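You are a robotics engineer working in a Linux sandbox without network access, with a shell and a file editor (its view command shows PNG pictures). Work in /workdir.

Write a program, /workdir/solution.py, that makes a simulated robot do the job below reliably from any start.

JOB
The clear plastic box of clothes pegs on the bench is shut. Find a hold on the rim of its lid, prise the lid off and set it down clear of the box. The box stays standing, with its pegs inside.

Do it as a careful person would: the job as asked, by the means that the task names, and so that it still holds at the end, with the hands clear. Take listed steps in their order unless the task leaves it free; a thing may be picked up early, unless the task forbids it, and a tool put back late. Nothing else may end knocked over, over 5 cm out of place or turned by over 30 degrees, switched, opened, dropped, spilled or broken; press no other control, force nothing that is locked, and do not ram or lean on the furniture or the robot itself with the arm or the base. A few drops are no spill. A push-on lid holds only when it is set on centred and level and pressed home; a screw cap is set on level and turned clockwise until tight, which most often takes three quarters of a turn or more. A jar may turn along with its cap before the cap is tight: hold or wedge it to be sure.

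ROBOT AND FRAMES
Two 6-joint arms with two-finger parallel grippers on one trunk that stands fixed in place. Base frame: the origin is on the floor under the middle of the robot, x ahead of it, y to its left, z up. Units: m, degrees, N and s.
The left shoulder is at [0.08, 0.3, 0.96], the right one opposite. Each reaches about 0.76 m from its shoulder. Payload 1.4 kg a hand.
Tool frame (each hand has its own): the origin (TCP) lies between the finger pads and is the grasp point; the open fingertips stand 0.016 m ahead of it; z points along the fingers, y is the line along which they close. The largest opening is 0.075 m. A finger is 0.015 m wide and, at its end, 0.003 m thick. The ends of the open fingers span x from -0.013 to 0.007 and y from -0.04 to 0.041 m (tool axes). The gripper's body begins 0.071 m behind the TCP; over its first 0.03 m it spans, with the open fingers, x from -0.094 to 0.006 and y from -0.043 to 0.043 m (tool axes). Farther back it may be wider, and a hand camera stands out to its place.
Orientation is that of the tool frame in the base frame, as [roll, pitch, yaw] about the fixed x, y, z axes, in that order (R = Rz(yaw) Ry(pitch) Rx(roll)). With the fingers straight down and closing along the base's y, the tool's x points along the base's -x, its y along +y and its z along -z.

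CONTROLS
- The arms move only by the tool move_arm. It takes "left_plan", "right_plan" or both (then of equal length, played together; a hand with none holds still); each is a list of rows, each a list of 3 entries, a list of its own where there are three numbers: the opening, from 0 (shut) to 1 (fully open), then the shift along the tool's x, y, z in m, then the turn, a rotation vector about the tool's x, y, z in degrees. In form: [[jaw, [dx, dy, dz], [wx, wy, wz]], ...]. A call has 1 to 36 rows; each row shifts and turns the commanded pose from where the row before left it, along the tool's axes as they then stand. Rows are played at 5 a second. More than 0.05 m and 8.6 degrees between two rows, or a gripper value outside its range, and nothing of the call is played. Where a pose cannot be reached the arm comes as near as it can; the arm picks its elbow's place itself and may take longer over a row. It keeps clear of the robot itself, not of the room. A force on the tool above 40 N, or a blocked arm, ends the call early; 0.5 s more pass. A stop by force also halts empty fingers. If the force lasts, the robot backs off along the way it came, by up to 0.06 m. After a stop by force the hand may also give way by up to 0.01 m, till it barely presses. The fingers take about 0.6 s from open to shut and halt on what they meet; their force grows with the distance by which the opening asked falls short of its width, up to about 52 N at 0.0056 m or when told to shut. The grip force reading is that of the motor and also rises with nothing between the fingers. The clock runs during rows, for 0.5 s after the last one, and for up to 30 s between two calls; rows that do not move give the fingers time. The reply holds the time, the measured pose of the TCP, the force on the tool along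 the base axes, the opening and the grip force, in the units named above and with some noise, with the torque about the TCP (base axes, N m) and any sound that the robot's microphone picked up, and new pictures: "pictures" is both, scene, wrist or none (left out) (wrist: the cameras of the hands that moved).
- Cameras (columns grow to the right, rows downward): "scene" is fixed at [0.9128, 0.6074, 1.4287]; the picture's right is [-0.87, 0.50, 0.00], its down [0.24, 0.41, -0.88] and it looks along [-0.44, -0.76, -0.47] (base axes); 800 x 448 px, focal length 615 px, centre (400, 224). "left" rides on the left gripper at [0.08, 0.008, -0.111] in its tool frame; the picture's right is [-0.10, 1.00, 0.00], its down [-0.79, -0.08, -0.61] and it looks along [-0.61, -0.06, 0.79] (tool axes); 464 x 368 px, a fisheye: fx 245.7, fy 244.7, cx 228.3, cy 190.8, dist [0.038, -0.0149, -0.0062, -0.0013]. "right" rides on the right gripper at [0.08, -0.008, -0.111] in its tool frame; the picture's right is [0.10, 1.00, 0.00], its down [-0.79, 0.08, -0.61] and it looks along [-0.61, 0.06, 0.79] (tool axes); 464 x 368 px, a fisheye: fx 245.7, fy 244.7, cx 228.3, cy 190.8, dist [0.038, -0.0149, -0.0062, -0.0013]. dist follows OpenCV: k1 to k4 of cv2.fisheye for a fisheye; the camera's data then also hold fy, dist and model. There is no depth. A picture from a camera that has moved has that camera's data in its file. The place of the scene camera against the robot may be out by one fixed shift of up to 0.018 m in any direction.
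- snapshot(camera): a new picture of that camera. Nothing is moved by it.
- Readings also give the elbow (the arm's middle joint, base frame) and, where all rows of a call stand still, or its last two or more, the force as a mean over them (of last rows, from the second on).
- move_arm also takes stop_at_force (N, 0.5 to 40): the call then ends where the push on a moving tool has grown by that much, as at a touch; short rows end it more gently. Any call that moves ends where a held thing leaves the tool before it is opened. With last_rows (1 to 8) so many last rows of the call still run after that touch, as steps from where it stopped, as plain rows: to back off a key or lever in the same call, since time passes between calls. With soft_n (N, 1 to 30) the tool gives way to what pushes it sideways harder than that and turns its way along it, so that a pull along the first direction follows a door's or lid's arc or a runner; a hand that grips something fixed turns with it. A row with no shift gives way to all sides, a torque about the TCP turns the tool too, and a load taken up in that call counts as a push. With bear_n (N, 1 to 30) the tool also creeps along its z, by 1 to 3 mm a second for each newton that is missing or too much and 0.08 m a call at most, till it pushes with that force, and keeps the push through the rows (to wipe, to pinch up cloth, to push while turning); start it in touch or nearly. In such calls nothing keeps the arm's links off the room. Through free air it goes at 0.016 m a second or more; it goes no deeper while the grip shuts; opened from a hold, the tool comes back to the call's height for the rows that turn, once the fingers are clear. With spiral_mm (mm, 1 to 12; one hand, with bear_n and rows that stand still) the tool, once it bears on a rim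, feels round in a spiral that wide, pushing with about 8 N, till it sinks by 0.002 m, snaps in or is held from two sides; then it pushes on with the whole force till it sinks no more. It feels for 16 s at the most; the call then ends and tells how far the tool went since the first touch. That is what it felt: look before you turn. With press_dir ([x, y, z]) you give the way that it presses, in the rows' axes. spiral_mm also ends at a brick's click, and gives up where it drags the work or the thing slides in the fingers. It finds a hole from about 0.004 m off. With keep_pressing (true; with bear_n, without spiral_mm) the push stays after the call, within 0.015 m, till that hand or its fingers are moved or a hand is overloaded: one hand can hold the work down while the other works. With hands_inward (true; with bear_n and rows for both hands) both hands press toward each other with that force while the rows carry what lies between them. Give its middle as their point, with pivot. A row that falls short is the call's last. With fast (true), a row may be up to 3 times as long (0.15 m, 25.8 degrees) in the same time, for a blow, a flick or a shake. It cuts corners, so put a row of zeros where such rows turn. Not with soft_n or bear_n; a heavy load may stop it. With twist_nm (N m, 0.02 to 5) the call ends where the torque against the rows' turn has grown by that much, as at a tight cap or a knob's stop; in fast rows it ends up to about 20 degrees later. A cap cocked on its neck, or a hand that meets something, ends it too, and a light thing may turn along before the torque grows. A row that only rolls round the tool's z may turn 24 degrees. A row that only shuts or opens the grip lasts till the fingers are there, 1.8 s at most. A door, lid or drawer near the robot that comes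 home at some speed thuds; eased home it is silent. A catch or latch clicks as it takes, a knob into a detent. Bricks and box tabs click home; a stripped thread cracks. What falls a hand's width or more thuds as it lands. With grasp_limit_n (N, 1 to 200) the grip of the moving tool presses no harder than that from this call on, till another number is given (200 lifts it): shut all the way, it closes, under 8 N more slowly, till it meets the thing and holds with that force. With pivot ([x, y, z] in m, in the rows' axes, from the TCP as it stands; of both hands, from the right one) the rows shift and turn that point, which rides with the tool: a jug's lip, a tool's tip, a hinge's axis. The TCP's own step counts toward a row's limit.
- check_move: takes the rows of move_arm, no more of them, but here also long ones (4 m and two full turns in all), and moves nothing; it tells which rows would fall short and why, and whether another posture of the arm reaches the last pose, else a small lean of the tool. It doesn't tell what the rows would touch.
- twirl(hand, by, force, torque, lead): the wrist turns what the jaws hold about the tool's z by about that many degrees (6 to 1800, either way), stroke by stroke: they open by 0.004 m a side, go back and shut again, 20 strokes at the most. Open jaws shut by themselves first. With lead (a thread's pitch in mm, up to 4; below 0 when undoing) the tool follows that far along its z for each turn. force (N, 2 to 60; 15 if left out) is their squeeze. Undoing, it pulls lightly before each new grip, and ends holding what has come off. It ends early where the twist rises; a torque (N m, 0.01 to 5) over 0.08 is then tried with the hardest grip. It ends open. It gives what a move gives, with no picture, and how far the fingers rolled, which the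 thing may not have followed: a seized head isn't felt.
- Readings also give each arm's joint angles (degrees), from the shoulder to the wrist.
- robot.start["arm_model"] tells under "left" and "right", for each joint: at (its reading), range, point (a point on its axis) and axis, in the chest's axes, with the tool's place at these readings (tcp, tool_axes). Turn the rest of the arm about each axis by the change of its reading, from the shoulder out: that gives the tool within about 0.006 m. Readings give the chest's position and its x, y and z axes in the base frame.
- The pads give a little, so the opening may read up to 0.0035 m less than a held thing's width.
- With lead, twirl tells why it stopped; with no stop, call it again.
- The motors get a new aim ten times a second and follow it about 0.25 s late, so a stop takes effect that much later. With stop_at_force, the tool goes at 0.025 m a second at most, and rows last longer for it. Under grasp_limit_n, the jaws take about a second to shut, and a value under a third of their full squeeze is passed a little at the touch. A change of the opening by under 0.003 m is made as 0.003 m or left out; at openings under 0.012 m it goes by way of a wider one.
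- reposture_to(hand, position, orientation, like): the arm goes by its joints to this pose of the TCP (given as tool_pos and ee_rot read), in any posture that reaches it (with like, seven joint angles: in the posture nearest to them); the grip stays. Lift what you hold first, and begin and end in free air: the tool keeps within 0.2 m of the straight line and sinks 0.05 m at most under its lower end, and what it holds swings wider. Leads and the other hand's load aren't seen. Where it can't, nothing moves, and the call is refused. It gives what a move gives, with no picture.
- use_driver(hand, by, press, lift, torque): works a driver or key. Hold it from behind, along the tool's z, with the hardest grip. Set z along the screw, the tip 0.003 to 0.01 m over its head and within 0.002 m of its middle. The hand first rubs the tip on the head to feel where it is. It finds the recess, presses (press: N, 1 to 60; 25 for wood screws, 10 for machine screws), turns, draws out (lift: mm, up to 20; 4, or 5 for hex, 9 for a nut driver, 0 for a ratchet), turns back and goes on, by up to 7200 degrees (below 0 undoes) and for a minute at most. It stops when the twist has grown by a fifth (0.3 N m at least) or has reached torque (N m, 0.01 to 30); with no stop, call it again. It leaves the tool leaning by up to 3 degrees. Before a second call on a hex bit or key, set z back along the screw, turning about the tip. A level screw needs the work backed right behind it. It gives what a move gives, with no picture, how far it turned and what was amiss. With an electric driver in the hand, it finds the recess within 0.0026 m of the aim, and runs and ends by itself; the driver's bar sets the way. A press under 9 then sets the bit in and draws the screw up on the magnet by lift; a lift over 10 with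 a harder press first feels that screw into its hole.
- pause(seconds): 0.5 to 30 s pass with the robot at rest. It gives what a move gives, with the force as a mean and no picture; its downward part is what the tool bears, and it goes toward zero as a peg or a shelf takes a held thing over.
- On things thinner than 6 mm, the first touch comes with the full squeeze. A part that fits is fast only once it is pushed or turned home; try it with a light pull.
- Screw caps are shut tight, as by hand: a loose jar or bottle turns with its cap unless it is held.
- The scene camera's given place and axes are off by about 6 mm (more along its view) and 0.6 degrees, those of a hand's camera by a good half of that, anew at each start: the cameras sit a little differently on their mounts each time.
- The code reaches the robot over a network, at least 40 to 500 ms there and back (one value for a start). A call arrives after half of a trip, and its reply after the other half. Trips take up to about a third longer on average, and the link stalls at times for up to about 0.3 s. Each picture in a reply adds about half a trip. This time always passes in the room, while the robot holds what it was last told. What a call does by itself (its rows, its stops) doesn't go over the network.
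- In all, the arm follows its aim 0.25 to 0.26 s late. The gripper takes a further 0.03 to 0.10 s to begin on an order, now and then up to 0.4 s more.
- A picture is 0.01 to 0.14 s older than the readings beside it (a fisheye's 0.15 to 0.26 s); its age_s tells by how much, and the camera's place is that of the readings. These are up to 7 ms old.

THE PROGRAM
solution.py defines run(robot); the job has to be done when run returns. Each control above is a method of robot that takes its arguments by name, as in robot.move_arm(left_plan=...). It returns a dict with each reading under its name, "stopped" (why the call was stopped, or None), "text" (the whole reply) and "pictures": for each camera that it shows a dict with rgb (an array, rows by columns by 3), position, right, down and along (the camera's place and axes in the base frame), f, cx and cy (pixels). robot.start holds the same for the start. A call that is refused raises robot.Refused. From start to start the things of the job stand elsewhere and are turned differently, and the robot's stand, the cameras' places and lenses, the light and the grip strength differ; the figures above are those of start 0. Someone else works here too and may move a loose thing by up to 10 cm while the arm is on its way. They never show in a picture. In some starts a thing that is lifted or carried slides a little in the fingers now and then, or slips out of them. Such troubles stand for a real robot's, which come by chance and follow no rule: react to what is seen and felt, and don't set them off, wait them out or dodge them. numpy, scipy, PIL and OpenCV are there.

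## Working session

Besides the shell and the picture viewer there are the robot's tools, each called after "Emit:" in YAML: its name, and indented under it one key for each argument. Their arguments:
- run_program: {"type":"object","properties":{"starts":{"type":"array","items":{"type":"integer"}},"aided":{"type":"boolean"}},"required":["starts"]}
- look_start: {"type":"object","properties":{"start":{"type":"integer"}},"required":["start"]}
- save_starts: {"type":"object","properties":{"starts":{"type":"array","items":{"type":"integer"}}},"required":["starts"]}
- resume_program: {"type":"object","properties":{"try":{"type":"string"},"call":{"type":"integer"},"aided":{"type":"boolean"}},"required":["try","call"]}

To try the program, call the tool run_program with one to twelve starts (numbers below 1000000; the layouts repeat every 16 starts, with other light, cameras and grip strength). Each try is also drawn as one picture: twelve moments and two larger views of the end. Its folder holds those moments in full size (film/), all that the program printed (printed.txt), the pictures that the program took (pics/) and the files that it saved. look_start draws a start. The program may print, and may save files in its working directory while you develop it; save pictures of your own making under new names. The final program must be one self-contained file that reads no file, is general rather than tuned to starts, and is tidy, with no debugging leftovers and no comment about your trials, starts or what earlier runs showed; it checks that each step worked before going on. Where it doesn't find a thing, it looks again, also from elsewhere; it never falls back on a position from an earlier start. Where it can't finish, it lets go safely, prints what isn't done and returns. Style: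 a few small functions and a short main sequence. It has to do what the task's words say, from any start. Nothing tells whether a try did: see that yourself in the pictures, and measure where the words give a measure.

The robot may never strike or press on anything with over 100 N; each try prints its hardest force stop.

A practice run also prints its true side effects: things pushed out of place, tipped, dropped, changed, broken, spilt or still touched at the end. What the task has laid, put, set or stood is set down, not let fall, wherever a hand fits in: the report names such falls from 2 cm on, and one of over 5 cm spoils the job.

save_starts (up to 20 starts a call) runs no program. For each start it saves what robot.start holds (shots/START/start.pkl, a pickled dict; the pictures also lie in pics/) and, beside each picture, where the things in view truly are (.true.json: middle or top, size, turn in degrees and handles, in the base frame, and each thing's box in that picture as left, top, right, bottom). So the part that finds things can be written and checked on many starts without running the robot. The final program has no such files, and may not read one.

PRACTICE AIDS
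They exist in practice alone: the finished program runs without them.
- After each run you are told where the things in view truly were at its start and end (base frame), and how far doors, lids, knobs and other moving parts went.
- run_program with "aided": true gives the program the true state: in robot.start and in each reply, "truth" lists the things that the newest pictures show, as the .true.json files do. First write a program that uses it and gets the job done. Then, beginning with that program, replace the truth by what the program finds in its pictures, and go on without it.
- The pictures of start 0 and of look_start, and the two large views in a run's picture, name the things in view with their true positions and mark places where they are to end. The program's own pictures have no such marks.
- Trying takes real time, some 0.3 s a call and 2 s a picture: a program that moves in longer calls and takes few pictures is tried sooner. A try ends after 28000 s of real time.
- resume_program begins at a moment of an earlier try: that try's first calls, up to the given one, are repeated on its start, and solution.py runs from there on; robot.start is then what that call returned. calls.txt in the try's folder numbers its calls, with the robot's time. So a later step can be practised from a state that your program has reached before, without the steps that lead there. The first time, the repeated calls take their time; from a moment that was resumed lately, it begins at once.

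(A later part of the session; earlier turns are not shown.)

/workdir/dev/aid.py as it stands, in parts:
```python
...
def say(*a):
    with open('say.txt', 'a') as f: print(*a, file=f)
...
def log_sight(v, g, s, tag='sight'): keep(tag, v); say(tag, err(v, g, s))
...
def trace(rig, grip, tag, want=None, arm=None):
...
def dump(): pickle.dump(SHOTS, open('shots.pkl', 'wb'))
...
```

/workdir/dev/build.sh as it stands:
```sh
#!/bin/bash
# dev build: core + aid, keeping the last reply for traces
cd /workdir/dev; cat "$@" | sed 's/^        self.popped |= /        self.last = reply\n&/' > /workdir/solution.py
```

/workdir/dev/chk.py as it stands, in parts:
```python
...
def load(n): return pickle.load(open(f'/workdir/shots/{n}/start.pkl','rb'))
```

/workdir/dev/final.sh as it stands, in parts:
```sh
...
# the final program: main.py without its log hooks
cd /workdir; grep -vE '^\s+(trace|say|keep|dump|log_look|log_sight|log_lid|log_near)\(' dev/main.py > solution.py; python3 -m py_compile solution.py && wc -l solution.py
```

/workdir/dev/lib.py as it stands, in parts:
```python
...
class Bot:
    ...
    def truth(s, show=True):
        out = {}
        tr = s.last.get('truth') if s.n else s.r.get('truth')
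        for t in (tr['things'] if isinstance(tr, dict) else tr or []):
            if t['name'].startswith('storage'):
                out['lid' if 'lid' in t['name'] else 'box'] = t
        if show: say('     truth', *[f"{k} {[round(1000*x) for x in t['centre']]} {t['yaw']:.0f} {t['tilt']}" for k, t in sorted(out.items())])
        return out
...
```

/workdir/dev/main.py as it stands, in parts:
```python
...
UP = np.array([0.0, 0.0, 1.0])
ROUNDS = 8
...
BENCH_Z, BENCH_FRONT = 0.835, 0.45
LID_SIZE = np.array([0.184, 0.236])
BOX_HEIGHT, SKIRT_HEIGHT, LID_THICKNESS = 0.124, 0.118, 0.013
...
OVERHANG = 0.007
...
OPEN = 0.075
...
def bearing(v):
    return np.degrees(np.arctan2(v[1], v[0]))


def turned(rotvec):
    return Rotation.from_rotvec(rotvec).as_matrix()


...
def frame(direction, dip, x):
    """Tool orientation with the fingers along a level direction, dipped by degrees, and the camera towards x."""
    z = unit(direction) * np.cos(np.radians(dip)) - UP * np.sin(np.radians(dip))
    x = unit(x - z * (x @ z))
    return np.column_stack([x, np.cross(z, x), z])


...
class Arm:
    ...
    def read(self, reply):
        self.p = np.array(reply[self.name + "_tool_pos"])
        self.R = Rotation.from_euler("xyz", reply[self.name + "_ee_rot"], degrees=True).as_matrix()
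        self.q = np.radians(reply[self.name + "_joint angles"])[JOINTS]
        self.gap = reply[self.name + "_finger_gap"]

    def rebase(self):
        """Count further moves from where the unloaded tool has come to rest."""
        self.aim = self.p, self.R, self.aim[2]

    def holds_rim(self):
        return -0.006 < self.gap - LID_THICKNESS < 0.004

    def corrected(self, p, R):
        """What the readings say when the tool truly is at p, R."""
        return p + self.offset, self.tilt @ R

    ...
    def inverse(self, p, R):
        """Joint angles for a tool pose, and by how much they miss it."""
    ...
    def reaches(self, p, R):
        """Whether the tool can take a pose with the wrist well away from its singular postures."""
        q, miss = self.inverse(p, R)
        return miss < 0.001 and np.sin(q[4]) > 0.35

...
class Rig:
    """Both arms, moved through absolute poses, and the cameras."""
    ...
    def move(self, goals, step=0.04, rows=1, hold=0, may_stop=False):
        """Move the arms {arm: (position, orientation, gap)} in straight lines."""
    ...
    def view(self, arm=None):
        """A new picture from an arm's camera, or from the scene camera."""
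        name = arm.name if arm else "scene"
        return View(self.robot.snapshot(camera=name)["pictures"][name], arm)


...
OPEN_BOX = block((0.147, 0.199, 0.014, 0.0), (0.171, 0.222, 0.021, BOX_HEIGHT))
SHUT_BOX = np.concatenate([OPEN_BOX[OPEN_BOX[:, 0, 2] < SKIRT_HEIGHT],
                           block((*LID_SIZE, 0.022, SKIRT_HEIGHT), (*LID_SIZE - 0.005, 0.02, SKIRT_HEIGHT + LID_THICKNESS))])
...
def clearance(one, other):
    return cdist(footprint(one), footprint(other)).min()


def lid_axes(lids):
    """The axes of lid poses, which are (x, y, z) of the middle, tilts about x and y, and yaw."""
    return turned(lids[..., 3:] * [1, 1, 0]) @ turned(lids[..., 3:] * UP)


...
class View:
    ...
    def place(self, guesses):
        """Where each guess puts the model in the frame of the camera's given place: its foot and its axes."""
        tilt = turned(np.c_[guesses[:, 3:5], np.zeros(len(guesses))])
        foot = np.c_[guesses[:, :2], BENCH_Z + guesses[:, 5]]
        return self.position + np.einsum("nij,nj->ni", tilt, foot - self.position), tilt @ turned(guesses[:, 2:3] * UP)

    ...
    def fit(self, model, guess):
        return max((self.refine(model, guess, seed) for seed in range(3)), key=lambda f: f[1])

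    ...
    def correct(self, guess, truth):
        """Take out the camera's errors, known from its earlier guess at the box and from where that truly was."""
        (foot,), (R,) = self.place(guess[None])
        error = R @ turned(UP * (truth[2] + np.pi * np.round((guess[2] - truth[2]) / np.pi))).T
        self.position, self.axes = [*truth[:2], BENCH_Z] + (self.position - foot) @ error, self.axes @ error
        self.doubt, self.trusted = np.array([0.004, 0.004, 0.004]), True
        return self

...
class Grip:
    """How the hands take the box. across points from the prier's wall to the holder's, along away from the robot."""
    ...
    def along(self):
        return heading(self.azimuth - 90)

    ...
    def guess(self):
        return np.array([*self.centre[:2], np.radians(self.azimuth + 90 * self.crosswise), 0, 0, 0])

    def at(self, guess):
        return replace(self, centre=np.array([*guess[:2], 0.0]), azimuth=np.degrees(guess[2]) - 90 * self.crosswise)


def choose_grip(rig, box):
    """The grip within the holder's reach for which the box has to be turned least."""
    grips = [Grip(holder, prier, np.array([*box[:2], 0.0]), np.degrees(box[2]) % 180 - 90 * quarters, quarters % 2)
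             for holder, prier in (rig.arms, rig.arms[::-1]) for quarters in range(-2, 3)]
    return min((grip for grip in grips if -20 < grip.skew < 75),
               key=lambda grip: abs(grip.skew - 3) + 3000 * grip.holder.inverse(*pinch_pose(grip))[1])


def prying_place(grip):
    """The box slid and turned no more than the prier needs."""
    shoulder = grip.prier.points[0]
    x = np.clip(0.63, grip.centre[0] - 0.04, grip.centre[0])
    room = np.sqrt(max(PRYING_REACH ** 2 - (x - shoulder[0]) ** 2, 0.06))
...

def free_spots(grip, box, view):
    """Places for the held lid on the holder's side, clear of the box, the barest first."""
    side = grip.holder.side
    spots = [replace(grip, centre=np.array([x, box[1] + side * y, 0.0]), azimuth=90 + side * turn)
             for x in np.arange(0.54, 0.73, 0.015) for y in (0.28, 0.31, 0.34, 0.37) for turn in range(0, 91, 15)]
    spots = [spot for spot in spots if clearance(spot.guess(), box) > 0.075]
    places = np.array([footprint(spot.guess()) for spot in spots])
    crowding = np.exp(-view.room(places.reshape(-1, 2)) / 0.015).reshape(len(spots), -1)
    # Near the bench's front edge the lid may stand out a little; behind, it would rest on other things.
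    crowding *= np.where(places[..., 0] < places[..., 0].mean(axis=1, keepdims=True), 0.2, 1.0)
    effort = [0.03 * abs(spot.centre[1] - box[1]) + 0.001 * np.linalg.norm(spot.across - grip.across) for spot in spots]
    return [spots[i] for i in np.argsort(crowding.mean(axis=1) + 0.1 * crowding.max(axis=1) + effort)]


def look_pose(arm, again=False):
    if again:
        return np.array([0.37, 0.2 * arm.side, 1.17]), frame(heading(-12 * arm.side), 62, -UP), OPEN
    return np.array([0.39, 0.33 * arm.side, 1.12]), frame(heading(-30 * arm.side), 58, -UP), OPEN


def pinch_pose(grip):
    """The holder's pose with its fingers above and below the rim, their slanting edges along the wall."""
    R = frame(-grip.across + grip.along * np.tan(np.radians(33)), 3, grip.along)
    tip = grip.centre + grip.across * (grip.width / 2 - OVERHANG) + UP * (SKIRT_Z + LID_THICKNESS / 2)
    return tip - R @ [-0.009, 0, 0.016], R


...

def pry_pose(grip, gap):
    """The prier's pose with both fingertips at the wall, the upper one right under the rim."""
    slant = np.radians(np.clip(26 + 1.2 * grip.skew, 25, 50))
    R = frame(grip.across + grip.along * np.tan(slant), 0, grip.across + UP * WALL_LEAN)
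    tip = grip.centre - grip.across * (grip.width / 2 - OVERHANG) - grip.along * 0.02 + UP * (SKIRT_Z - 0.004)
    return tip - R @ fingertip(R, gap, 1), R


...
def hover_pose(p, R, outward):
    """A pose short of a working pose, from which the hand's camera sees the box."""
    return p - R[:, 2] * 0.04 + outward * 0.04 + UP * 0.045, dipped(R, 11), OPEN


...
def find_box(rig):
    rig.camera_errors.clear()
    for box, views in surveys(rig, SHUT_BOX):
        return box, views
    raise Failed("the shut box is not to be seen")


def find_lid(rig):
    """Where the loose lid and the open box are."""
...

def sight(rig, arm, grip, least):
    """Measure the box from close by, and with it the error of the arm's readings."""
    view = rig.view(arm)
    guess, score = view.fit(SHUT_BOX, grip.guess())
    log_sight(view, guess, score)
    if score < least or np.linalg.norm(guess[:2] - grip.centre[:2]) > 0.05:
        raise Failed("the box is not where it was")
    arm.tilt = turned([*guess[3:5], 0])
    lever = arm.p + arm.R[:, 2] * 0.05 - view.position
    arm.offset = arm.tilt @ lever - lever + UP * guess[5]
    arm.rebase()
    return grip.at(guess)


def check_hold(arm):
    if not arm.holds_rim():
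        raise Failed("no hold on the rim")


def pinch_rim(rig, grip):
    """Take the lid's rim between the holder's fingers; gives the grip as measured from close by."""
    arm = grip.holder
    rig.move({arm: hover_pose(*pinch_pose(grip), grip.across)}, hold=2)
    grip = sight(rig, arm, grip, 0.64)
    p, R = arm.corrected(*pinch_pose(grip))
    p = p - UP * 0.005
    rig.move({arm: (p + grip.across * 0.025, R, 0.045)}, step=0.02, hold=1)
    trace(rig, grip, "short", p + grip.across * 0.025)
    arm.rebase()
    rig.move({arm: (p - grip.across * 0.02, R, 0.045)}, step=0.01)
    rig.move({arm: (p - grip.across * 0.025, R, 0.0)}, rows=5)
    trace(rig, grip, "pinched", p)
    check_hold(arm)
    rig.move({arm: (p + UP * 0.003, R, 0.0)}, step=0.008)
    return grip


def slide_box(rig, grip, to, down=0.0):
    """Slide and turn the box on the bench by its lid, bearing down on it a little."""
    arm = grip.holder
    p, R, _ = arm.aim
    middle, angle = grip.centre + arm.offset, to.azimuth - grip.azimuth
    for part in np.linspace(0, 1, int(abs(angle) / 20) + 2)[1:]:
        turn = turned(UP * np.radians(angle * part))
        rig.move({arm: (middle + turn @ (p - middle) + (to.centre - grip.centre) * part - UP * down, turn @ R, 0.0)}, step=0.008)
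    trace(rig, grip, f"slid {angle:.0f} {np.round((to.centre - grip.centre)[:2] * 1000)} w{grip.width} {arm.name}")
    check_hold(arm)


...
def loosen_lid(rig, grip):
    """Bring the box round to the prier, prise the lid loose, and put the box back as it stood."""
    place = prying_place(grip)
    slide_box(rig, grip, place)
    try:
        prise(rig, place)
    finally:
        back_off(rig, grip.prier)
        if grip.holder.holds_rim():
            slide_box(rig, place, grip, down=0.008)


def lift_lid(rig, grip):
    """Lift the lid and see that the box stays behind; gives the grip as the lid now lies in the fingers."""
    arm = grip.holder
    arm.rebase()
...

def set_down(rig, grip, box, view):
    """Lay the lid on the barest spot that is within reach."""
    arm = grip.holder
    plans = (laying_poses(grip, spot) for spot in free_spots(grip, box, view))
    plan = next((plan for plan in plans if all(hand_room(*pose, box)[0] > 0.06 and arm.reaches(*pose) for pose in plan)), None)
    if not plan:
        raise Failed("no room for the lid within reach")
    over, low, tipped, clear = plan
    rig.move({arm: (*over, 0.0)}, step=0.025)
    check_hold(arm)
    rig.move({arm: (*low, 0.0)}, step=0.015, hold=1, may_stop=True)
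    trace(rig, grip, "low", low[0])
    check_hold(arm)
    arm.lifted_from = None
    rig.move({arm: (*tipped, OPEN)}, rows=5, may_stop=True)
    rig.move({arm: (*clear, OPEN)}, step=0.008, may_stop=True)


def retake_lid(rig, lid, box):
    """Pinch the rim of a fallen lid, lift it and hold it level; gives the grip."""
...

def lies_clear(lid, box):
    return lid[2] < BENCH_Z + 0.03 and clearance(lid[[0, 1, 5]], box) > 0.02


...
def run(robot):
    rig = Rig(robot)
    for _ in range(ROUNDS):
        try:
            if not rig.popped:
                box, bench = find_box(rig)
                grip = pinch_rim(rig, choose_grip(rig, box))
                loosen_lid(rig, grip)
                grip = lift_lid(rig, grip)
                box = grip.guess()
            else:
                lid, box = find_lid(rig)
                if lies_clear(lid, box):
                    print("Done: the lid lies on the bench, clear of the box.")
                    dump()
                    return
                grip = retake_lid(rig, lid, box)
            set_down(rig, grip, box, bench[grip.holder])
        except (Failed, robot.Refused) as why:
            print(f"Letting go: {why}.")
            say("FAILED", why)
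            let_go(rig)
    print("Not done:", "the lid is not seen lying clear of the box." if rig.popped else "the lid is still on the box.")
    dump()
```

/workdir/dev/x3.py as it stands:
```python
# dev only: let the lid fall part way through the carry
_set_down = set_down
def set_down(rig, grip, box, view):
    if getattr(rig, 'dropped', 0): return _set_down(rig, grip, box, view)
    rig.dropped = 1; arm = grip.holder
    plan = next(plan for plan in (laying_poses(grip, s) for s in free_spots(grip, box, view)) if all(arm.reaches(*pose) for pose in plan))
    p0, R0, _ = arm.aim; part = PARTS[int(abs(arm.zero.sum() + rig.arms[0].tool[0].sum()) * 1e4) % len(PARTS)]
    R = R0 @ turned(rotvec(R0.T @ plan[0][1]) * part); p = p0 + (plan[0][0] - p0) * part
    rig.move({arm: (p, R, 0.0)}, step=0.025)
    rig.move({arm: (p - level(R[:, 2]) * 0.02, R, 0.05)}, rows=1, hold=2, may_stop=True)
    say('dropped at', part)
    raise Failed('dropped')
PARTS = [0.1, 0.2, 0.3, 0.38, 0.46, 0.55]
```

```bash
cd /workdir && for d in runs/028_* runs/033_* runs/034_start{15,17,19,24,27}; do echo ${d#runs/} $(grep '^slid' $d/say.txt | sed -n 2p | sed 's/slid//; s/w0.[0-9]* //; s/gap [0-9.]* //') $(grep -m1 '^lifted' $d/say.txt | grep -o 'off \[[^]]*\]'); done | tr -s ' ' | cut -c1-150
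```

```text
028_start17 -11 [0. 0.] right box [618, 8, 897] -10 t0 lid [617, 7, 966] -13 t3 off [ -4. 1. -24.]
028_start19 0 [0. 0.] right box [559, -74, 897] -9 t0 lid [559, -74, 963] -9 t2 off [ 3. -0. -22.]
028_start21 -21 [0. 0.] right box [583, 16, 897] -106 t0 lid [584, 5, 966] -115 t3 off [ -1. 1. -24.]
028_start22 17 [0. 0.] left box [603, -19, 897] -76 t0 lid [605, -18, 965] -73 t3 off [ -4. -4. -28.]
028_start23 0 [37. 0.] left box [654, -113, 897] -98 t0 lid [654, -113, 963] -97 t2 off [ 3. 2. -34.]
028_start24 3 [0. 0.] left box [564, 46, 897] -179 t0 lid [564, 46, 962] -178 t1 off [ -3. -4. -23.]
028_start25 33 [ 0. 62.] left box [589, 183, 897] -40 t0 lid [586, 185, 964] -36 t3 off [ -3. 1. -20.]
028_start26 5 [0. 0.] left box [616, -53, 897] 90 t0 lid [617, -53, 965] 93 t3 off [ -6. -3. -28.]
028_start27 4 [40. 0.] left box [649, -87, 897] -91 t0 lid [653, -87, 964] -91 t2 off [ 4. 0. -37.]
028_start30 -17 [0. 0.] right box [606, -94, 897] -28 t0 lid [609, -99, 966] -35 t2 off [ -2. -1. -20.]
033_start13 -10 [0. 0.] right box [596, 141, 897] -177 t0 lid [596, 141, 962] -180 t1 off [ -2. -0. -26.]
033_start17 -11 [0. 0.] right box [619, 6, 897] -10 t0 lid [619, 5, 965] -13 t3 off [ -2. 3. -24.]
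033_start2 0 [ 0. 35.] left box [590, 132, 897] 100 t0 lid [585, 136, 964] 100 t2 off [ 2. 4. -22.]
033_start22 17 [0. 0.] left box [602, -21, 897] -77 t0 lid [603, -20, 967] -73 t3 off [ -3. -2. -29.]
033_start4 24 [0. 0.] left box [585, -89, 897] 105 t0 lid [586, -87, 968] 108 t4 off [ -2. -3. -33.]
033_start9 35 [ 0. 57.] left box [590, 179, 897] -45 t0 lid [581, 182, 965] -37 t3 off [ -0. 1. -22.]
034_start15 0 [0. 0.] right box [553, 26, 897] 2 t0 lid [554, 26, 962] 2 t1 off [ 1. -0. -16.]
034_start17 -11 [0. 0.] right box [618, 6, 897] -9 t0 lid [617, 6, 966] -12 t3 off [ -2. 4. -26.]
034_start19 0 [0. 0.] right box [556, -71, 897] -7 t0 lid [557, -71, 962] -8 t1 off [ 3. -1. -23.]
034_start24 1 [0. 0.] left box [576, 40, 897] -171 t0 lid [576, 40, 962] -170 t1 off [ -1. -2. -20.]
034_start27 4 [40. 0.] left box [646, -87, 897] -94 t0 lid [649, -87, 964] -93 t2 off [ 5. 1. -40.]
```

```bash
cd /workdir && python3 - <<'EOF'
s=open('dev/main.py').read()
def rep(a,b,n=1):
    global s
    assert s.count(a)==n,(a,s.count(a)); s=s.replace(a,b)
rep('''def slide_box(rig, grip, to, down=0.0):
    """Slide and turn the box on the bench by its lid, bearing down on it a little."""
''','''def slide_box(rig, grip, to):
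    """Slide and turn the box on the bench by its lid."""
''')
rep("(to.centre - grip.centre) * part - UP * down, turn","(to.centre - grip.centre) * part, turn")
rep('''        if grip.holder.holds_rim():
            slide_box(rig, place, grip, down=0.008)
''','''        if grip.holder.holds_rim():
            # Tipped down a little, the loose lid keeps its seat and takes the box along.
            p, R, _ = grip.holder.aim
            rig.move({grip.holder: (p - UP * 0.008, turned(np.cross(place.across, UP) * 0.09) @ R, 0.0)}, rows=2)
            trace(rig, grip, "seated")
            slide_box(rig, place, grip)
''')
open('dev/main.py','w').write(s)
import numpy as np
from scipy.spatial.transform import Rotation
a=np.array([0,1.,0]); print(Rotation.from_rotvec(np.cross(a,[0,0,1])*0.09).apply(-a))
EOF
dev/build.sh main.py aid.py
```

```text
[ 0.         -0.99595273 -0.08987855]
```

Emit:
run_program:
  starts: [20009,21,9,20000]
  aided: true

```text
start 20009: the program ran to its end; ended at 86 s after 51 calls; force stops 0; side effects: none; picture: runs/037_start20009/film.png
truly, at the start (base frame, m): storage box middle [0.583, 0.19, 0.897], turned -33.0 degrees; peg jaw middle [0.516, 0.181, 0.844], turned to -0.0 degrees (shut 0.0, open 14.0); clothes peg middle [0.517, 0.174, 0.844], turned 53.0 degrees; peg jaw middle [0.569, 0.263, 0.844], turned to -0.0 degrees (shut 0.0, open 14.0); clothes peg middle [0.572, 0.256, 0.844], turned 60.0 degrees; peg jaw middle [0.537, 0.17, 0.844], turned to -0.0 degrees (shut 0.0, open 14.0); clothes peg middle [0.539, 0.164, 0.844], turned 60.0 degrees; peg jaw middle [0.586, 0.245, 0.844], turned to -0.0 degrees (shut 0.0, open 14.0); clothes peg middle [0.588, 0.238, 0.844], turned 58.0 degrees; peg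 jaw middle [0.559, 0.16, 0.844], turned to -0.0 degrees (shut 0.0, open 14.0); clothes peg middle [0.561, 0.153, 0.844], turned 58.0 degrees; peg jaw middle [0.608, 0.234, 0.844], turned to -0.0 degrees (shut 0.0, open 14.0); storage box lid middle [0.583, 0.19, 0.96], turned -33.0 degrees; clothes peg middle [0.61, 0.227, 0.844], turned 56.0 degrees; peg jaw middle [0.576, 0.142, 0.844], turned to -0.0 degrees (shut 0.0, open 14.0); clothes peg middle [0.578, 0.135, 0.844], turned 56.0 degrees
truly, at the end (base frame, m): storage box middle [0.576, 0.184, 0.897], turned -40.0 degrees; peg jaw middle [0.508, 0.183, 0.844], turned to -0.0 degrees (shut 0.0, open 14.0); clothes peg middle [0.509, 0.176, 0.844], turned 47.0 degrees; peg jaw middle [0.529, 0.17, 0.844], turned to -0.0 degrees (shut 0.0, open 14.0); clothes peg middle [0.53, 0.163, 0.844], turned 54.0 degrees; peg jaw middle [0.572, 0.259, 0.844], turned to -0.0 degrees (shut 0.0, open 14.0); peg jaw middle [0.549, 0.156, 0.844], turned to -0.0 degrees (shut 0.0, open 14.0); clothes peg middle [0.573, 0.252, 0.844], turned 53.0 degrees; clothes peg middle [0.551, 0.149, 0.844], turned 52.0 degrees; peg jaw middle [0.587, 0.239, 0.844], turned to -0.0 degrees (shut 0.0, open 14.0); clothes peg middle [0.588, 0.232, 0.844], turned 51.0 degrees; peg jaw middle [0.564, 0.136, 0.844], turned to -0.0 degrees (shut 0.0, open 14.0); clothes peg middle [0.565, 0.129, 0.844], turned 50.0 degrees; peg jaw middle [0.607, 0.225, 0.844], turned to -0.0 degrees (shut 0.0, open 14.0); clothes peg middle [0.608, 0.218, 0.844], turned 49.0 degrees; peg jaw middle [0.586, 0.122, 0.844], turned to -0.0 degrees (shut 0.0, open 14.0)
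truly, parts that move: peg jaw turns from 0 (shut) to 14 (open) degrees: -0 at the start, -0 to -0 on the way, -0 at the end; peg jaw turns from 0 (shut) to 14 (open) degrees: -0 at the start, -0 to -0 on the way, -0 at the end; peg jaw turns from 0 (shut) to 14 (open) degrees: -0 at the start, -0 to -0 on the way, -0 at the end; peg jaw turns from 0 (shut) to 14 (open) degrees: -0 at the start, -0 to -0 on the way, -0 at the end; peg jaw turns from 0 (shut) to 14 (open) degrees: -0 at the start, -0 to -0 on the way, -0 at the end; peg jaw turns from 0 (shut) to 14 (open) degrees: -0 at the start, -0 to -0 on the way, -0 at the end; peg jaw turns from 0 (shut) to 14 (open) degrees: -0 at the start, -0 to -0 on the way, -0 at the end; peg jaw turns from 0 (shut) to 14 (open) degrees: -0 at the start, -0 to -0 on the way, -0 at the end
Done: the lid lies on the bench, clear of the box.

start 21: the program ran to its end; ended at 72 s after 47 calls; force stops 0; side effects: none; picture: runs/037_start21/film.png
truly, at the start (base frame, m): storage box middle [0.583, -0.004, 0.897], turned -119.0 degrees; peg jaw middle [0.57, 0.063, 0.844], turned to -0.0 degrees (shut 0.0, open 14.0); clothes peg middle [0.563, 0.06, 0.844], turned -33.0 degrees; clothes peg middle [0.518, -0.025, 0.844], turned -32.0 degrees; clothes peg middle [0.596, -0.069, 0.844], turned -34.0 degrees; peg jaw middle [0.56, 0.041, 0.844], turned to -0.0 degrees (shut 0.0, open 14.0); peg jaw middle [0.525, -0.023, 0.844], turned to -0.0 degrees (shut 0.0, open 14.0); clothes peg middle [0.554, 0.038, 0.844], turned -26.0 degrees; peg jaw middle [0.602, -0.067, 0.844], turned to -0.0 degrees (shut 0.0, open 14.0); peg jaw middle [0.551, 0.018, 0.844], turned to -0.0 degrees (shut 0.0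, open 14.0); clothes peg middle [0.544, 0.015, 0.844], turned -28.0 degrees; clothes peg middle [0.527, -0.002, 0.844], turned -30.0 degrees; peg jaw middle [0.534, 0.0, 0.844], turned to -0.0 degrees (shut 0.0, open 14.0); clothes peg middle [0.613, -0.051, 0.844], turned -32.0 degrees; peg jaw middle [0.619, -0.049, 0.844], turned to -0.0 degrees (shut 0.0, open 14.0); clothes peg middle [0.622, -0.028, 0.844], turned -30.0 degrees
truly, at the end (base frame, m): storage box middle [0.581, 0.006, 0.897], turned -114.0 degrees; storage box lid middle [0.615, -0.331, 0.842], turned 176.0 degrees; peg jaw middle [0.561, 0.073, 0.844], turned to -0.0 degrees (shut 0.0, open 14.0); clothes peg middle [0.554, 0.07, 0.844], turned -28.0 degrees; peg jaw middle [0.553, 0.049, 0.844], turned to -0.0 degrees (shut 0.0, open 14.0); clothes peg middle [0.517, -0.022, 0.844], turned -27.0 degrees; clothes peg middle [0.547, 0.046, 0.844], turned -21.0 degrees; peg jaw middle [0.524, -0.019, 0.844], turned to -0.0 degrees (shut 0.0, open 14.0); clothes peg middle [0.599, -0.058, 0.844], turned -29.0 degrees; peg jaw middle [0.547, 0.026, 0.844], turned to -0.0 degrees (shut 0.0, open 14.0); peg jaw middle [0.606, -0.055, 0.844], turned to -0.0 degrees (shut 0.0, open 14.0); clothes peg middle [0.54, 0.023, 0.844], turned -23.0 degrees
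truly, parts that move: peg jaw turns from 0 (shut) to 14 (open) degrees: -0 at the start, -0 to -0 on the way, -0 at the end; peg jaw turns from 0 (shut) to 14 (open) degrees: -0 at the start, -0 to -0 on the way, -0 at the end; peg jaw turns from 0 (shut) to 14 (open) degrees: -0 at the start, -0 to -0 on the way, -0 at the end; peg jaw turns from 0 (shut) to 14 (open) degrees: -0 at the start, -0 to -0 on the way, -0 at the end; peg jaw turns from 0 (shut) to 14 (open) degrees: -0 at the start, -0 to -0 on the way, -0 at the end; peg jaw turns from 0 (shut) to 14 (open) degrees: -0 at the start, -0 to -0 on the way, -0 at the end; peg jaw turns from 0 (shut) to 14 (open) degrees: -0 at the start, -0 to -0 on the way, -0 at the end; peg jaw turns from 0 (shut) to 14 (open) degrees: -0 at the start, -0 to -0 on the way, -0 at the end
Done: the lid lies on the bench, clear of the box.

start 9: the program ran to its end; ended at 74 s after 47 calls; force stops 0; side effects: none; picture: runs/037_start9/film.png
truly, at the start (base frame, m): storage box middle [0.583, 0.19, 0.897], turned -33.0 degrees; peg jaw middle [0.516, 0.181, 0.844], turned to -0.0 degrees (shut 0.0, open 14.0); clothes peg middle [0.517, 0.174, 0.844], turned 53.0 degrees; peg jaw middle [0.569, 0.263, 0.844], turned to -0.0 degrees (shut 0.0, open 14.0); clothes peg middle [0.572, 0.256, 0.844], turned 60.0 degrees; peg jaw middle [0.537, 0.17, 0.844], turned to -0.0 degrees (shut 0.0, open 14.0); clothes peg middle [0.539, 0.164, 0.844], turned 60.0 degrees; peg jaw middle [0.586, 0.245, 0.844], turned to -0.0 degrees (shut 0.0, open 14.0); clothes peg middle [0.588, 0.238, 0.844], turned 58.0 degrees; peg jaw middle [0.559, 0.16, 0.844], turned to -0.0 degrees (shut 0.0, open 14.0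); clothes peg middle [0.561, 0.153, 0.844], turned 58.0 degrees; peg jaw middle [0.608, 0.234, 0.844], turned to -0.0 degrees (shut 0.0, open 14.0); storage box lid middle [0.583, 0.19, 0.96], turned -33.0 degrees; clothes peg middle [0.61, 0.227, 0.844], turned 56.0 degrees; peg jaw middle [0.576, 0.142, 0.844], turned to -0.0 degrees (shut 0.0, open 14.0); peg jaw middle [0.63, 0.223, 0.844], turned to -0.0 degrees (shut 0.0, open 14.0)
truly, at the end (base frame, m): storage box middle [0.608, 0.168, 0.897], turned -59.0 degrees; peg jaw middle [0.543, 0.19, 0.844], turned to -0.0 degrees (shut 0.0, open 14.0); clothes peg middle [0.542, 0.183, 0.844], turned 28.0 degrees; peg jaw middle [0.557, 0.17, 0.844], turned to -0.0 degrees (shut 0.0, open 14.0); clothes peg middle [0.557, 0.163, 0.844], turned 35.0 degrees; peg jaw middle [0.627, 0.24, 0.844], turned to -0.0 degrees (shut 0.0, open 14.0); peg jaw middle [0.573, 0.151, 0.844], turned to -0.0 degrees (shut 0.0, open 14.0); clothes peg middle [0.627, 0.233, 0.844], turned 33.0 degrees; clothes peg middle [0.572, 0.144, 0.844], turned 32.0 degrees; peg jaw middle [0.635, 0.216, 0.844], turned to -0.0 degrees (shut 0.0, open 14.0); clothes peg middle [0.634, 0.209, 0.844], turned 32.0 degrees; peg jaw middle [0.58, 0.127, 0.844], turned to -0.0 degrees (shut 0.0, open 14.0); storage box lid middle [0.575, 0.537, 0.842], turned 10.0 degrees; clothes peg middle [0.578, 0.12, 0.844], turned 30.0 degrees; peg jaw middle [0.65, 0.196, 0.844], turned to -0.0 degrees (shut 0.0, open 14.0); clothes peg middle [0.648, 0.189, 0.844], turned 29.0 degrees
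truly, parts that move: peg jaw turns from 0 (shut) to 14 (open) degrees: -0 at the start, -0 to -0 on the way, -0 at the end; peg jaw turns from 0 (shut) to 14 (open) degrees: -0 at the start, -0 to -0 on the way, -0 at the end; peg jaw turns from 0 (shut) to 14 (open) degrees: -0 at the start, -0 to -0 on the way, -0 at the end; peg jaw turns from 0 (shut) to 14 (open) degrees: -0 at the start, -0 to -0 on the way, -0 at the end; peg jaw turns from 0 (shut) to 14 (open) degrees: -0 at the start, -0 to -0 on the way, -0 at the end; peg jaw turns from 0 (shut) to 14 (open) degrees: -0 at the start, -0 to -0 on the way, -0 at the end; peg jaw turns from 0 (shut) to 14 (open) degrees: -0 at the start, -0 to -0 on the way, -0 at the end; peg jaw turns from 0 (shut) to 14 (open) degrees: -0 at the start, -0 to -0 on the way, -0 at the end
Done: the lid lies on the bench, clear of the box.

start 20000: the program ran to its end; ended at 72 s after 47 calls; force stops 0; side effects: none; picture: runs/037_start20000/film.png
truly, at the start (base frame, m): storage box middle [0.609, -0.072, 0.897], turned 122.0 degrees; peg jaw middle [0.591, -0.144, 0.844], turned to -0.0 degrees (shut 0.0, open 14.0); clothes peg middle [0.591, -0.137, 0.844], turned -145.0 degrees; peg jaw middle [0.583, -0.12, 0.844], turned to -0.0 degrees (shut 0.0, open 14.0); clothes peg middle [0.584, -0.113, 0.844], turned -147.0 degrees; peg jaw middle [0.568, -0.101, 0.844], turned to -0.0 degrees (shut 0.0, open 14.0); clothes peg middle [0.569, -0.094, 0.844], turned -149.0 degrees; peg jaw middle [0.552, -0.082, 0.844], turned to -0.0 degrees (shut 0.0, open 14.0); clothes peg middle [0.554, -0.075, 0.844], turned -151.0 degrees; peg jaw middle [0.545, -0.059, 0.844], turned to -0.0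 degrees (shut 0.0, open 14.0); clothes peg middle [0.546, -0.052, 0.844], turned -153.0 degrees; storage box lid middle [0.609, -0.072, 0.96], turned 122.0 degrees; peg jaw middle [0.674, -0.092, 0.844], turned to -0.0 degrees (shut 0.0, open 14.0); peg jaw middle [0.659, -0.074, 0.844], turned to -0.0 degrees (shut 0.0, open 14.0); clothes peg middle [0.675, -0.086, 0.844], turned -152.0 degrees; clothes peg middle [0.66, -0.067, 0.844], turned -145.0 degrees
truly, at the end (base frame, m): storage box middle [0.603, -0.085, 0.897], turned 109.0 degrees; storage box lid middle [0.592, 0.297, 0.842], turned -171.0 degrees; peg jaw middle [0.57, -0.151, 0.844], turned to -0.0 degrees (shut 0.0, open 14.0); clothes peg middle [0.572, -0.144, 0.844], turned -158.0 degrees; peg jaw middle [0.567, -0.126, 0.844], turned to -0.0 degrees (shut 0.0, open 14.0); clothes peg middle [0.57, -0.119, 0.844], turned -160.0 degrees; peg jaw middle [0.556, -0.104, 0.844], turned to -0.0 degrees (shut 0.0, open 14.0); clothes peg middle [0.559, -0.097, 0.844], turned -162.0 degrees; peg jaw middle [0.545, -0.082, 0.844], turned to -0.0 degrees (shut 0.0, open 14.0); clothes peg middle [0.548, -0.075, 0.844], turned -164.0 degrees; peg jaw middle [0.543, -0.057, 0.844], turned to -0.0 degrees (shut 0.0, open 14.0); clothes peg middle [0.546, -0.051, 0.844], turned -166.0 degrees; peg jaw middle [0.662, -0.118, 0.844], turned to -0.0 degrees (shut 0.0, open 14.0)
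truly, parts that move: peg jaw turns from 0 (shut) to 14 (open) degrees: -0 at the start, -0 to -0 on the way, -0 at the end; peg jaw turns from 0 (shut) to 14 (open) degrees: -0 at the start, -0 to -0 on the way, -0 at the end; peg jaw turns from 0 (shut) to 14 (open) degrees: -0 at the start, -0 to -0 on the way, -0 at the end; peg jaw turns from 0 (shut) to 14 (open) degrees: -0 at the start, -0 to -0 on the way, -0 at the end; peg jaw turns from 0 (shut) to 14 (open) degrees: -0 at the start, -0 to -0 on the way, -0 at the end; peg jaw turns from 0 (shut) to 14 (open) degrees: -0 at the start, -0 to -0 on the way, -0 at the end; peg jaw turns from 0 (shut) to 14 (open) degrees: -0 at the start, -0 to -0 on the way, -0 at the end; peg jaw turns from 0 (shut) to 14 (open) degrees: -0 at the start, -0 to -0 on the way, -0 at the end
Done: the lid lies on the bench, clear of the box.
```

```bash
cd /workdir; for d in runs/037_*; do echo == $d; grep -E "^(pinched|slid|seated|before|lifted|likeness|N0|N[0-9]+.*POP)" $d/say.txt | tr -s ' ' | cut -c1-150; done
```

```text
== runs/037_start20000
pinched gap 12.9 off [ 16. -16. 6.] box [617, -81, 897] 120 t0 lid [617, -82, 960] 120 t0 
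slid -31 [0. 0.] w0.184 left gap 12.9 box [603, -64, 901] 89 t2 lid [602, -65, 964] 89 t2 
N13 U8 g64 n-79 t-21 z954 lean 6.0 gap 64.4/2 F 12,2,7 B 12,8 POP heard: pop
N0 U0 g64 n-83 t-19 z950 lean 6.0 gap 64.0/0 F 1,-1,-1 B -0,-1 POP 
seated gap 12.9 box [604, -62, 897] 87 t0 lid [604, -62, 966] 88 t3 
slid 31 [0. 0.] w0.184 left gap 13.2 box [603, -85, 897] 109 t0 lid [597, -80, 965] 117 t1 
before left s0.67 e[18. 13.] 1.1 tilt[0.1 3.5] dz-10
lifted gap 12.9 off [ 1. 3. -31.] box [603, -85, 897] 109 t0 lid [602, -76, 1008] 118 t5 
likeness 0.13
== runs/037_start20009
pinched gap 12.8 off [ 21. -10. 9.] box [596, 180, 897] -36 t0 lid [596, 180, 960] -36 t0 
slid -35 [ 0. -61.] w0.184 left gap 12.5 box [584, 136, 899] -70 t1 lid [583, 135, 961] -70 t1 
N13 U8 g64 n-88 t-21 z958 lean 6.0 gap 65.0/1 F 12,0,8 B 12,9 POP heard: pop
N0 U0 g64 n-93 t-19 z953 lean 5.9 gap 64.7/0 F 2,4,-2 B 1,2 POP 
seated gap 12.8 box [585, 135, 897] -72 t0 lid [585, 135, 964] -71 t2 
slid 35 [ 0. 61.] w0.184 left gap 12.8 box [578, 182, 897] -41 t0 lid [579, 182, 961] -38 t1 
before left s0.65 e[7. 5.] -2.2 tilt[-1.6 0.1] dz-13
lifted gap 12.8 off [ 0. 1. -29.] box [576, 184, 897] -40 t0 lid [579, 185, 1005] -38 t7 
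likeness 0.17
== runs/037_start21
pinched gap 12.9 off [11. 19. 3.] box [596, 18, 898] -118 t0 lid [596, 18, 960] -118 t0 
slid 22 [0. 0.] w0.184 right gap 12.6 box [584, -3, 898] -97 t1 lid [585, -3, 961] -97 t1 
N13 U8 g64 n-84 t-23 z955 lean 5.4 gap 64.8/1 F 11,-2,10 B 13,5 POP heard: pop
N0 U0 g64 n-87 t-20 z951 lean 5.4 gap 64.8/0 F 2,3,-0 B 0,0 POP 
seated gap 12.9 box [584, -4, 898] -95 t1 lid [585, -3, 963] -96 t2 
slid -22 [0. 0.] w0.184 right gap 12.9 box [583, 8, 897] -112 t0 lid [584, 8, 964] -116 t2 
before right s0.66 e[-5. -1.] -1.0 tilt[2.8 0.8] dz11
lifted gap 12.9 off [ -0. -2. -29.] box [581, 6, 897] -114 t0 lid [583, 6, 1011] -116 t7 
likeness 0.02
== runs/037_start9
pinched gap 12.7 off [20. -9. 3.] box [599, 180, 897] -35 t0 lid [599, 180, 960] -35 t0 
slid -36 [ 0. -57.] w0.184 left gap 12.7 box [588, 135, 898] -69 t1 lid [588, 135, 961] -69 t1 
N13 U8 g64 n-84 t-21 z959 lean 6.3 gap 64.7/1 F 11,1,6 B 13,5 POP heard: pop
N0 U0 g64 n-88 t-18 z952 lean 6.2 gap 64.7/0 F 1,4,-2 B -0,0 POP 
seated gap 12.7 box [589, 134, 897] -71 t0 lid [588, 134, 964] -70 t2 
slid 36 [ 0. 57.] w0.184 left gap 13.0 box [608, 168, 897] -59 t0 lid [581, 173, 967] -38 t1 
before left s0.62 e[-3. 8.] -1.5 tilt[-4.5 -0. ] dz-7
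lifted gap 13.0 off [ -1. 5. -28.] box [608, 168, 897] -59 t0 lid [581, 181, 1013] -36 t6 
likeness -0.08
```

```bash
cd /workdir && cp dev/main_035.py dev/main.py && python3 - <<'EOF'
s=open('dev/main.py').read()
def rep(a,b,n=1):
    global s
    assert s.count(a)==n,(a,s.count(a)); s=s.replace(a,b)
rep('''def lid_axes(lids):''','''def way_home(box, home):
    """The shift, and the turn in degrees, that take the box back to where it stood."""
    return np.array([*home[:2] - box[:2], 0.0]), (np.degrees(home[2] - box[2]) + 90) % 180 - 90


def lid_axes(lids):''')
rep("error = R @ turned(UP * (truth[2] + np.pi * np.round((guess[2] - truth[2]) / np.pi))).T","error = R @ turned(UP * (guess[2] + np.radians(way_home(guess, truth)[1]))).T")
rep('''        return replace(self, centre=np.array([*guess[:2], 0.0]), azimuth=np.degrees(guess[2]) - 90 * self.crosswise)


def choose_grip(rig, box):
    """The grip within the holder's reach for which the box has to be turned least."""
    grips = [Grip(holder, prier, np.array([*box[:2], 0.0]), np.degrees(box[2]) % 180 - 90 * quarters, quarters % 2)
             for holder, prier in (rig.arms, rig.arms[::-1]) for quarters in range(-2, 3)]
    return min((grip for grip in grips if -20 < grip.skew < 75),
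''','''        return replace(self, centre=np.array([*guess[:2], 0.0]), azimuth=np.degrees(guess[2]) - 90 * self.crosswise)

    def moved(self, shift, turn):
        return replace(self, centre=self.centre + shift, azimuth=self.azimuth + turn)


def all_grips(rig, box):
    return [Grip(holder, prier, np.array([*box[:2], 0.0]), np.degrees(box[2]) % 180 - 90 * quarters, quarters % 2)
            for holder, prier in (rig.arms, rig.arms[::-1]) for quarters in range(-2, 3)]


def choose_grip(rig, box):
    """The grip within the holder's reach for which the box has to be turned least."""
    return min((grip for grip in all_grips(rig, box) if -20 < grip.skew < 75),
''')
rep('''def free_spots(grip, box, view):
    """Places for the held lid on the holder's side, clear of the box, the barest first."""''','''def free_spots(grip, box, home, view):
    """Places for the held lid on the holder's side, clear of where the box is and where it belongs, the barest first."""''')
rep("if clearance(spot.guess(), box) > 0.075]","if clearance(spot.guess(), box) > 0.075 and clearance(spot.guess(), home) > 0.055]")
rep('''def pry_pose(grip, gap):''','''def wall_pose(grip):
    """The holder's pose with its fingers astride the wall of the open box."""
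    top = grip.centre + grip.across * (grip.width / 2 - OVERHANG) + UP * (BENCH_Z + BOX_HEIGHT)
    return top - grip.along * 0.025 - UP * 0.012, frame(grip.along, 55, -UP)


def pry_pose(grip, gap):''')
rep('''def sight(rig, arm, grip, least):''','''def sight(rig, arm, grip, least, model=SHUT_BOX):''')
rep('''    guess, score = view.fit(SHUT_BOX, grip.guess())
    log_sight(view, guess, score)''','''    guess, score = view.fit(model, grip.guess())
    log_sight(view, guess, score)''')
rep('''    """Slide and turn the box on the bench by its lid, bearing down on it a little."""''','''    """Slide and turn the held box on the bench, bearing down on it a little."""''')
rep('''w{grip.width} {arm.name}")
    check_hold(arm)
''','''w{grip.width} {arm.name}")
''')
rep('''    slide_box(rig, grip, place)
    try:''','''    slide_box(rig, grip, place)
    check_hold(grip.holder)
    try:''')
rep("def set_down(rig, grip, box, view):","def set_down(rig, grip, box, home, view):")
rep("in free_spots(grip, box, view))","in free_spots(grip, box, home, view))")
rep('''def lies_clear(lid, box):
    return lid[2] < BENCH_Z + 0.03 and clearance(lid[[0, 1, 5]], box) > 0.02
''','''def put_back(rig, box, home):
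    """Take the open box by a wall and slide it to where it stood."""
    def stretch(grip):
        poses = wall_pose(grip), wall_pose(grip.moved(*way))
        return max(np.linalg.norm(p - R[:, 2] * 0.2 - grip.holder.points[0]) + grip.holder.inverse(p, R)[1] * 20 for p, R in poses)

    way = way_home(box, home)
    grip = min(all_grips(rig, box), key=stretch)
    arm = grip.holder
    p, R = wall_pose(grip)
    rig.move({arm: hover_pose(p - R[:, 2] * 0.05, R, -grip.along)}, hold=2)
    grip = sight(rig, arm, grip, 0.55, OPEN_BOX)
    p, R = arm.corrected(*wall_pose(grip))
    rig.move({arm: (p + UP * 0.05, R, OPEN)}, step=0.025, hold=1)
    arm.rebase()
    rig.move({arm: (p, R, OPEN)}, step=0.012)
    rig.move({arm: (p, R, 0.0)}, rows=5)
    trace(rig, grip, "astride", p)
    slide_box(rig, grip, grip.moved(*way))
    p, R, _ = arm.aim
    for height in (0, 0.08):
        rig.move({arm: (p + UP * height, R, OPEN)}, step=0.02, rows=3)


def lies_clear(lid, box):
    return lid[2] < BENCH_Z + 0.03 and clearance(lid[[0, 1, 5]], box) > 0.02


def in_place(box, home):
    shift, turn = way_home(box, home)
    return np.linalg.norm(shift) / 0.045 + abs(turn) / 35 < 1 and abs(turn) < 20
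''')
rep('''    rig = Rig(robot)
    for _ in range(ROUNDS):
        try:
            if not rig.popped:
                box, bench = find_box(rig)
                grip = pinch_rim(rig, choose_grip(rig, box))
                loosen_lid(rig, grip)
                grip = lift_lid(rig, grip)
                box = grip.guess()
            else:
                lid, box = find_lid(rig)
                if lies_clear(lid, box):
                    print("Done: the lid lies on the bench, clear of the box.")
                    dump()
                    return
                grip = retake_lid(rig, lid, box)
            set_down(rig, grip, box, bench[grip.holder])
''','''    rig, home = Rig(robot), None
    for _ in range(ROUNDS):
        try:
            if not rig.popped:
                box, bench = find_box(rig)
                grip = approach(rig, choose_grip(rig, box))
                home = box if home is None else home
                pinch_rim(rig, grip)
                loosen_lid(rig, grip)
                grip = lift_lid(rig, grip)
                set_down(rig, grip, grip.guess(), home, bench[grip.holder])
            lid, box = find_lid(rig)
            if not lies_clear(lid, box):
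                grip = retake_lid(rig, lid, box)
                set_down(rig, grip, box, home, bench[grip.holder])
            elif not in_place(box, home):
                put_back(rig, box, home)
            else:
                print("Done: the lid lies on the bench, clear of the box.")
                dump()
                return
''')
rep('''def pinch_rim(rig, grip):
    """Take the lid's rim between the holder's fingers; gives the grip as measured from close by."""
    arm = grip.holder
    rig.move({arm: hover_pose(*pinch_pose(grip), grip.across)}, hold=2)
    grip = sight(rig, arm, grip, 0.64)
''','''def approach(rig, grip):
    """Bring the holder near the lid's rim; gives the grip as measured from there."""
    rig.move({grip.holder: hover_pose(*pinch_pose(grip), grip.across)}, hold=2)
    return sight(rig, grip.holder, grip, 0.64)


def pinch_rim(rig, grip):
    """Take the lid's rim between the holder's fingers."""
    arm = grip.holder
''')
rep('''    rig.move({arm: (p + UP * 0.003, R, 0.0)}, step=0.008)
    return grip
''','''    rig.move({arm: (p + UP * 0.003, R, 0.0)}, step=0.008)
''')
rep('''"the lid is not seen lying clear of the box." if''','''"the lid is not seen lying clear with the box in its place." if''')
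open('dev/main.py','w').write(s)
t=open('dev/x3.py').read().replace('box, view','box, home, view'); open('dev/x3.py','w').write(t)
t=open('dev/aid.py').read()
t+='''_in_place = in_place
def in_place(box, home):
    s, t = way_home(box, home); say('home', np.round(s[:2] * 1000), round(t), _in_place(box, home)); return _in_place(box, home)
'''
open('dev/aid.py','w').write(t)
EOF
cat > dev/x4.py <<'EOF'
# dev only: the box does not follow the loose lid back
_slide_box = slide_box
def slide_box(rig, grip, to, down=0.0):
    if not down: return _slide_box(rig, grip, to)
    to.centre, to.azimuth = grip.centre, grip.azimuth
EOF
cat > dev/t29.py <<'EOF'
from vt import *
st=pickle.load(open('shots/0/start.pkl','rb')); rig=Rig(types.SimpleNamespace(start=st))
for a in rig.arms: a.q=a.inverse(*look_pose(a)[:2])[0]
rng=np.random.default_rng(0); bad=0; t=time.time(); N=150; H=[]
for i in range(N):
    home=np.array([rng.uniform(.54,.69),rng.uniform(-.15,.22),rng.uniform(0,np.pi)]); box=home+[rng.uniform(-.04,.02),rng.uniform(-.06,.06),rng.uniform(-.65,.65)]
    way=way_home(box,home)
    def stretch(grip):
        poses = wall_pose(grip), wall_pose(grip.moved(*way))
        return max(np.linalg.norm(p - R[:, 2] * 0.2 - grip.holder.points[0]) + grip.holder.inverse(p, R)[1] * 20 for p, R in poses)
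    g=min(all_grips(rig,box),key=stretch); p,R=wall_pose(g); p2,R2=wall_pose(g.moved(*way))
    poses=[hover_pose(p-R[:,2]*.05,R,-g.along)[:2],(p+UP*.05,R),(p,R),(p2,R2),(p2+UP*.08,R2)]
    ok=[g.holder.reaches(*q) for q in poses]; H.append(bearing(g.along))
    if not all(ok): bad+=1; print(np.round(box,2),g.holder.name,round(bearing(g.along)),[round(g.holder.inverse(*q)[1]*1000) for q in poses])
print(bad,N,(time.time()-t)/N,min(H),max(H))
EOF
python3 dev/t29.py | tail -20
```

```text
[ 0.62 -0.05  1.86] right 16 [18, 12, 0, 28, 56]
[0.7  0.14 1.45] left -7 [40, 44, 27, 67, 89]
[ 0.65 -0.09  1.24] right -19 [68, 4, 0, 5, 31]
[ 0.59 -0.12  1.48] right -5 [0, 0, 0, 0, 30]
[0.66 0.04 1.18] right -22 [66, 47, 39, 28, 57]
[0.53 0.06 2.13] left 32 [70, 0, 0, 0, 0]
[0.6  0.18 2.94] left -11 [0, 0, 0, 0, 27]
[ 0.63 -0.11  1.39] right -10 [39, 0, 0, 0, 15]
[0.61 0.18 1.28] left -17 [27, 0, 0, 0, 0]
[ 0.69 -0.03  1.97] left 23 [74, 72, 57, 69, 89]
[ 0.6  -0.    1.32] left -14 [15, 6, 0, 17, 46]
[0.69 0.07 1.77] left 12 [42, 36, 17, 3, 36]
[ 0.62 -0.01  2.43] right -41 [89, 45, 0, 0, 26]
[ 0.63 -0.06  0.25] left 14 [56, 30, 12, 27, 51]
[0.68 0.17 2.12] left 31 [73, 8, 0, 0, 23]
[0.63 0.15 0.65] left 37 [62, 0, 0, 0, 15]
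[0.66 0.19 1.95] left 22 [55, 0, 0, 0, 26]
[0.63 0.16 2.32] left 43 [58, 0, 0, 0, 0]
[0.61 0.18 0.91] left 52 [140, 0, 0, 0, 0]
117 150 0.1207978614171346 -49.339995297831535 61.82571724676358
```

```bash
cd /workdir && cat > dev/t29.py <<'EOF'
from vt import *
st=pickle.load(open('shots/0/start.pkl','rb')); rig=Rig(types.SimpleNamespace(start=st))
for a in rig.arms: a.q=a.inverse(*look_pose(a)[:2])[0]
a=rig.arms[0]; print(np.round(a.points-a.tool[0],3).tolist())
def wall_pose(grip,dip):
    top = grip.centre + grip.across * (grip.width / 2 - OVERHANG) + UP * (BENCH_Z + BOX_HEIGHT)
    return top - grip.along * (LID_SIZE[1-grip.crosswise]/2-0.06) - UP * 0.012, frame(grip.along, dip, -UP)
for dip in (25,33,40):
  rng=np.random.default_rng(0); bad=np.zeros(5,int); N=70; H=[]
  for i in range(N):
    home=np.array([rng.uniform(.54,.69),rng.uniform(-.15,.22),rng.uniform(0,np.pi)]); box=home+[rng.uniform(-.04,.02),rng.uniform(-.06,.06),rng.uniform(-.65,.65)]
    way=way_home(box,home)
    def stretch(grip):
        poses = wall_pose(grip,dip), wall_pose(grip.moved(*way),dip)
        return max(np.linalg.norm(p - R[:, 2] * 0.2 - grip.holder.points[0]) + grip.holder.inverse(p, R)[1] * 20 for p, R in poses)
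    g=min(all_grips(rig,box),key=stretch); p,R=wall_pose(g,dip); p2,R2=wall_pose(g.moved(*way),dip)
    poses=[(p-R[:,2]*.1+UP*.04,R),(p-R[:,2]*.06,R),(p,R),(p2,R2),(p2-R2[:,2]*.07,R2)]
    ok=[g.holder.reaches(*q) for q in poses]; H.append(bearing(g.along)); bad+=~np.array(ok)
    if not all(ok) and dip==33: print(np.round(box,2),g.holder.name,round(bearing(g.along)),[round(g.holder.inverse(*q)[1]*1000) for q in poses],np.degrees(g.holder.inverse(*poses[ok.index(False)])[0]).round())
  print(dip,bad,N,min(H),max(H))
EOF
python3 dev/t29.py | tail -30
```

```text
[[-0.333, 0.001, 0.029], [-0.313, 0.001, 0.07], [-0.195, 0.001, 0.306], [0.048, 0.001, 0.24], [0.086, 0.001, 0.165], [0.046, 0.001, 0.13]]
25 [5 0 1 1 2] 70 -55.16708252426595 61.82571724676358
[ 0.64 -0.09  2.35] right -46 [28, 0, 0, 0, 0] [ 41.  45.  36.  88. 147.  84.]
[0.67 0.02 2.75] left -22 [0, 0, 0, 26, 0] [  9.  67.  26.  33.  62. -20.]
[0.69 0.02 0.67] left -52 [17, 9, 28, 0, 0] [  3.  67.   2.  64.  51. -31.]
[0.66 0.09 0.61] left -55 [13, 0, 8, 0, 0] [ -5.  65.   3.  73.  43. -43.]
[0.68 0.07 2.38] left -43 [2, 0, 18, 0, 0] [ -2.  60.  14.  58.  54. -28.]
[ 0.55 -0.12  2.29] right -49 [43, 0, 0, 0, 0] [ 47.  27.  66.  88. 147. 101.]
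[ 0.63 -0.03  2.61] right 60 [2, 0, 0, 0, 0] [  0.  59.  14.  68.  44. -42.]
[0.56 0.24 2.65] left 62 [102, 0, 0, 0, 0] [ 39.  33.  55.  88. 145. 109.]
[0.63 0.18 2.15] left 33 [0, 0, 0, 0, 69] [ 38.  61.  19.  88. 147.  92.]
[0.65 0.2  1.06] left 61 [80, 0, 0, 0, 0] [ 32.  56.  14.  88. 147.  95.]
[0.62 0.09 0.81] left 46 [49, 0, 0, 0, 0] [ 43.  44.  37.  88. 147.  89.]
33 [9 1 3 1 1] 70 -55.16708252426595 61.82571724676358
40 [11  3  3  4  5] 70 -55.16708252426595 61.82571724676358
```

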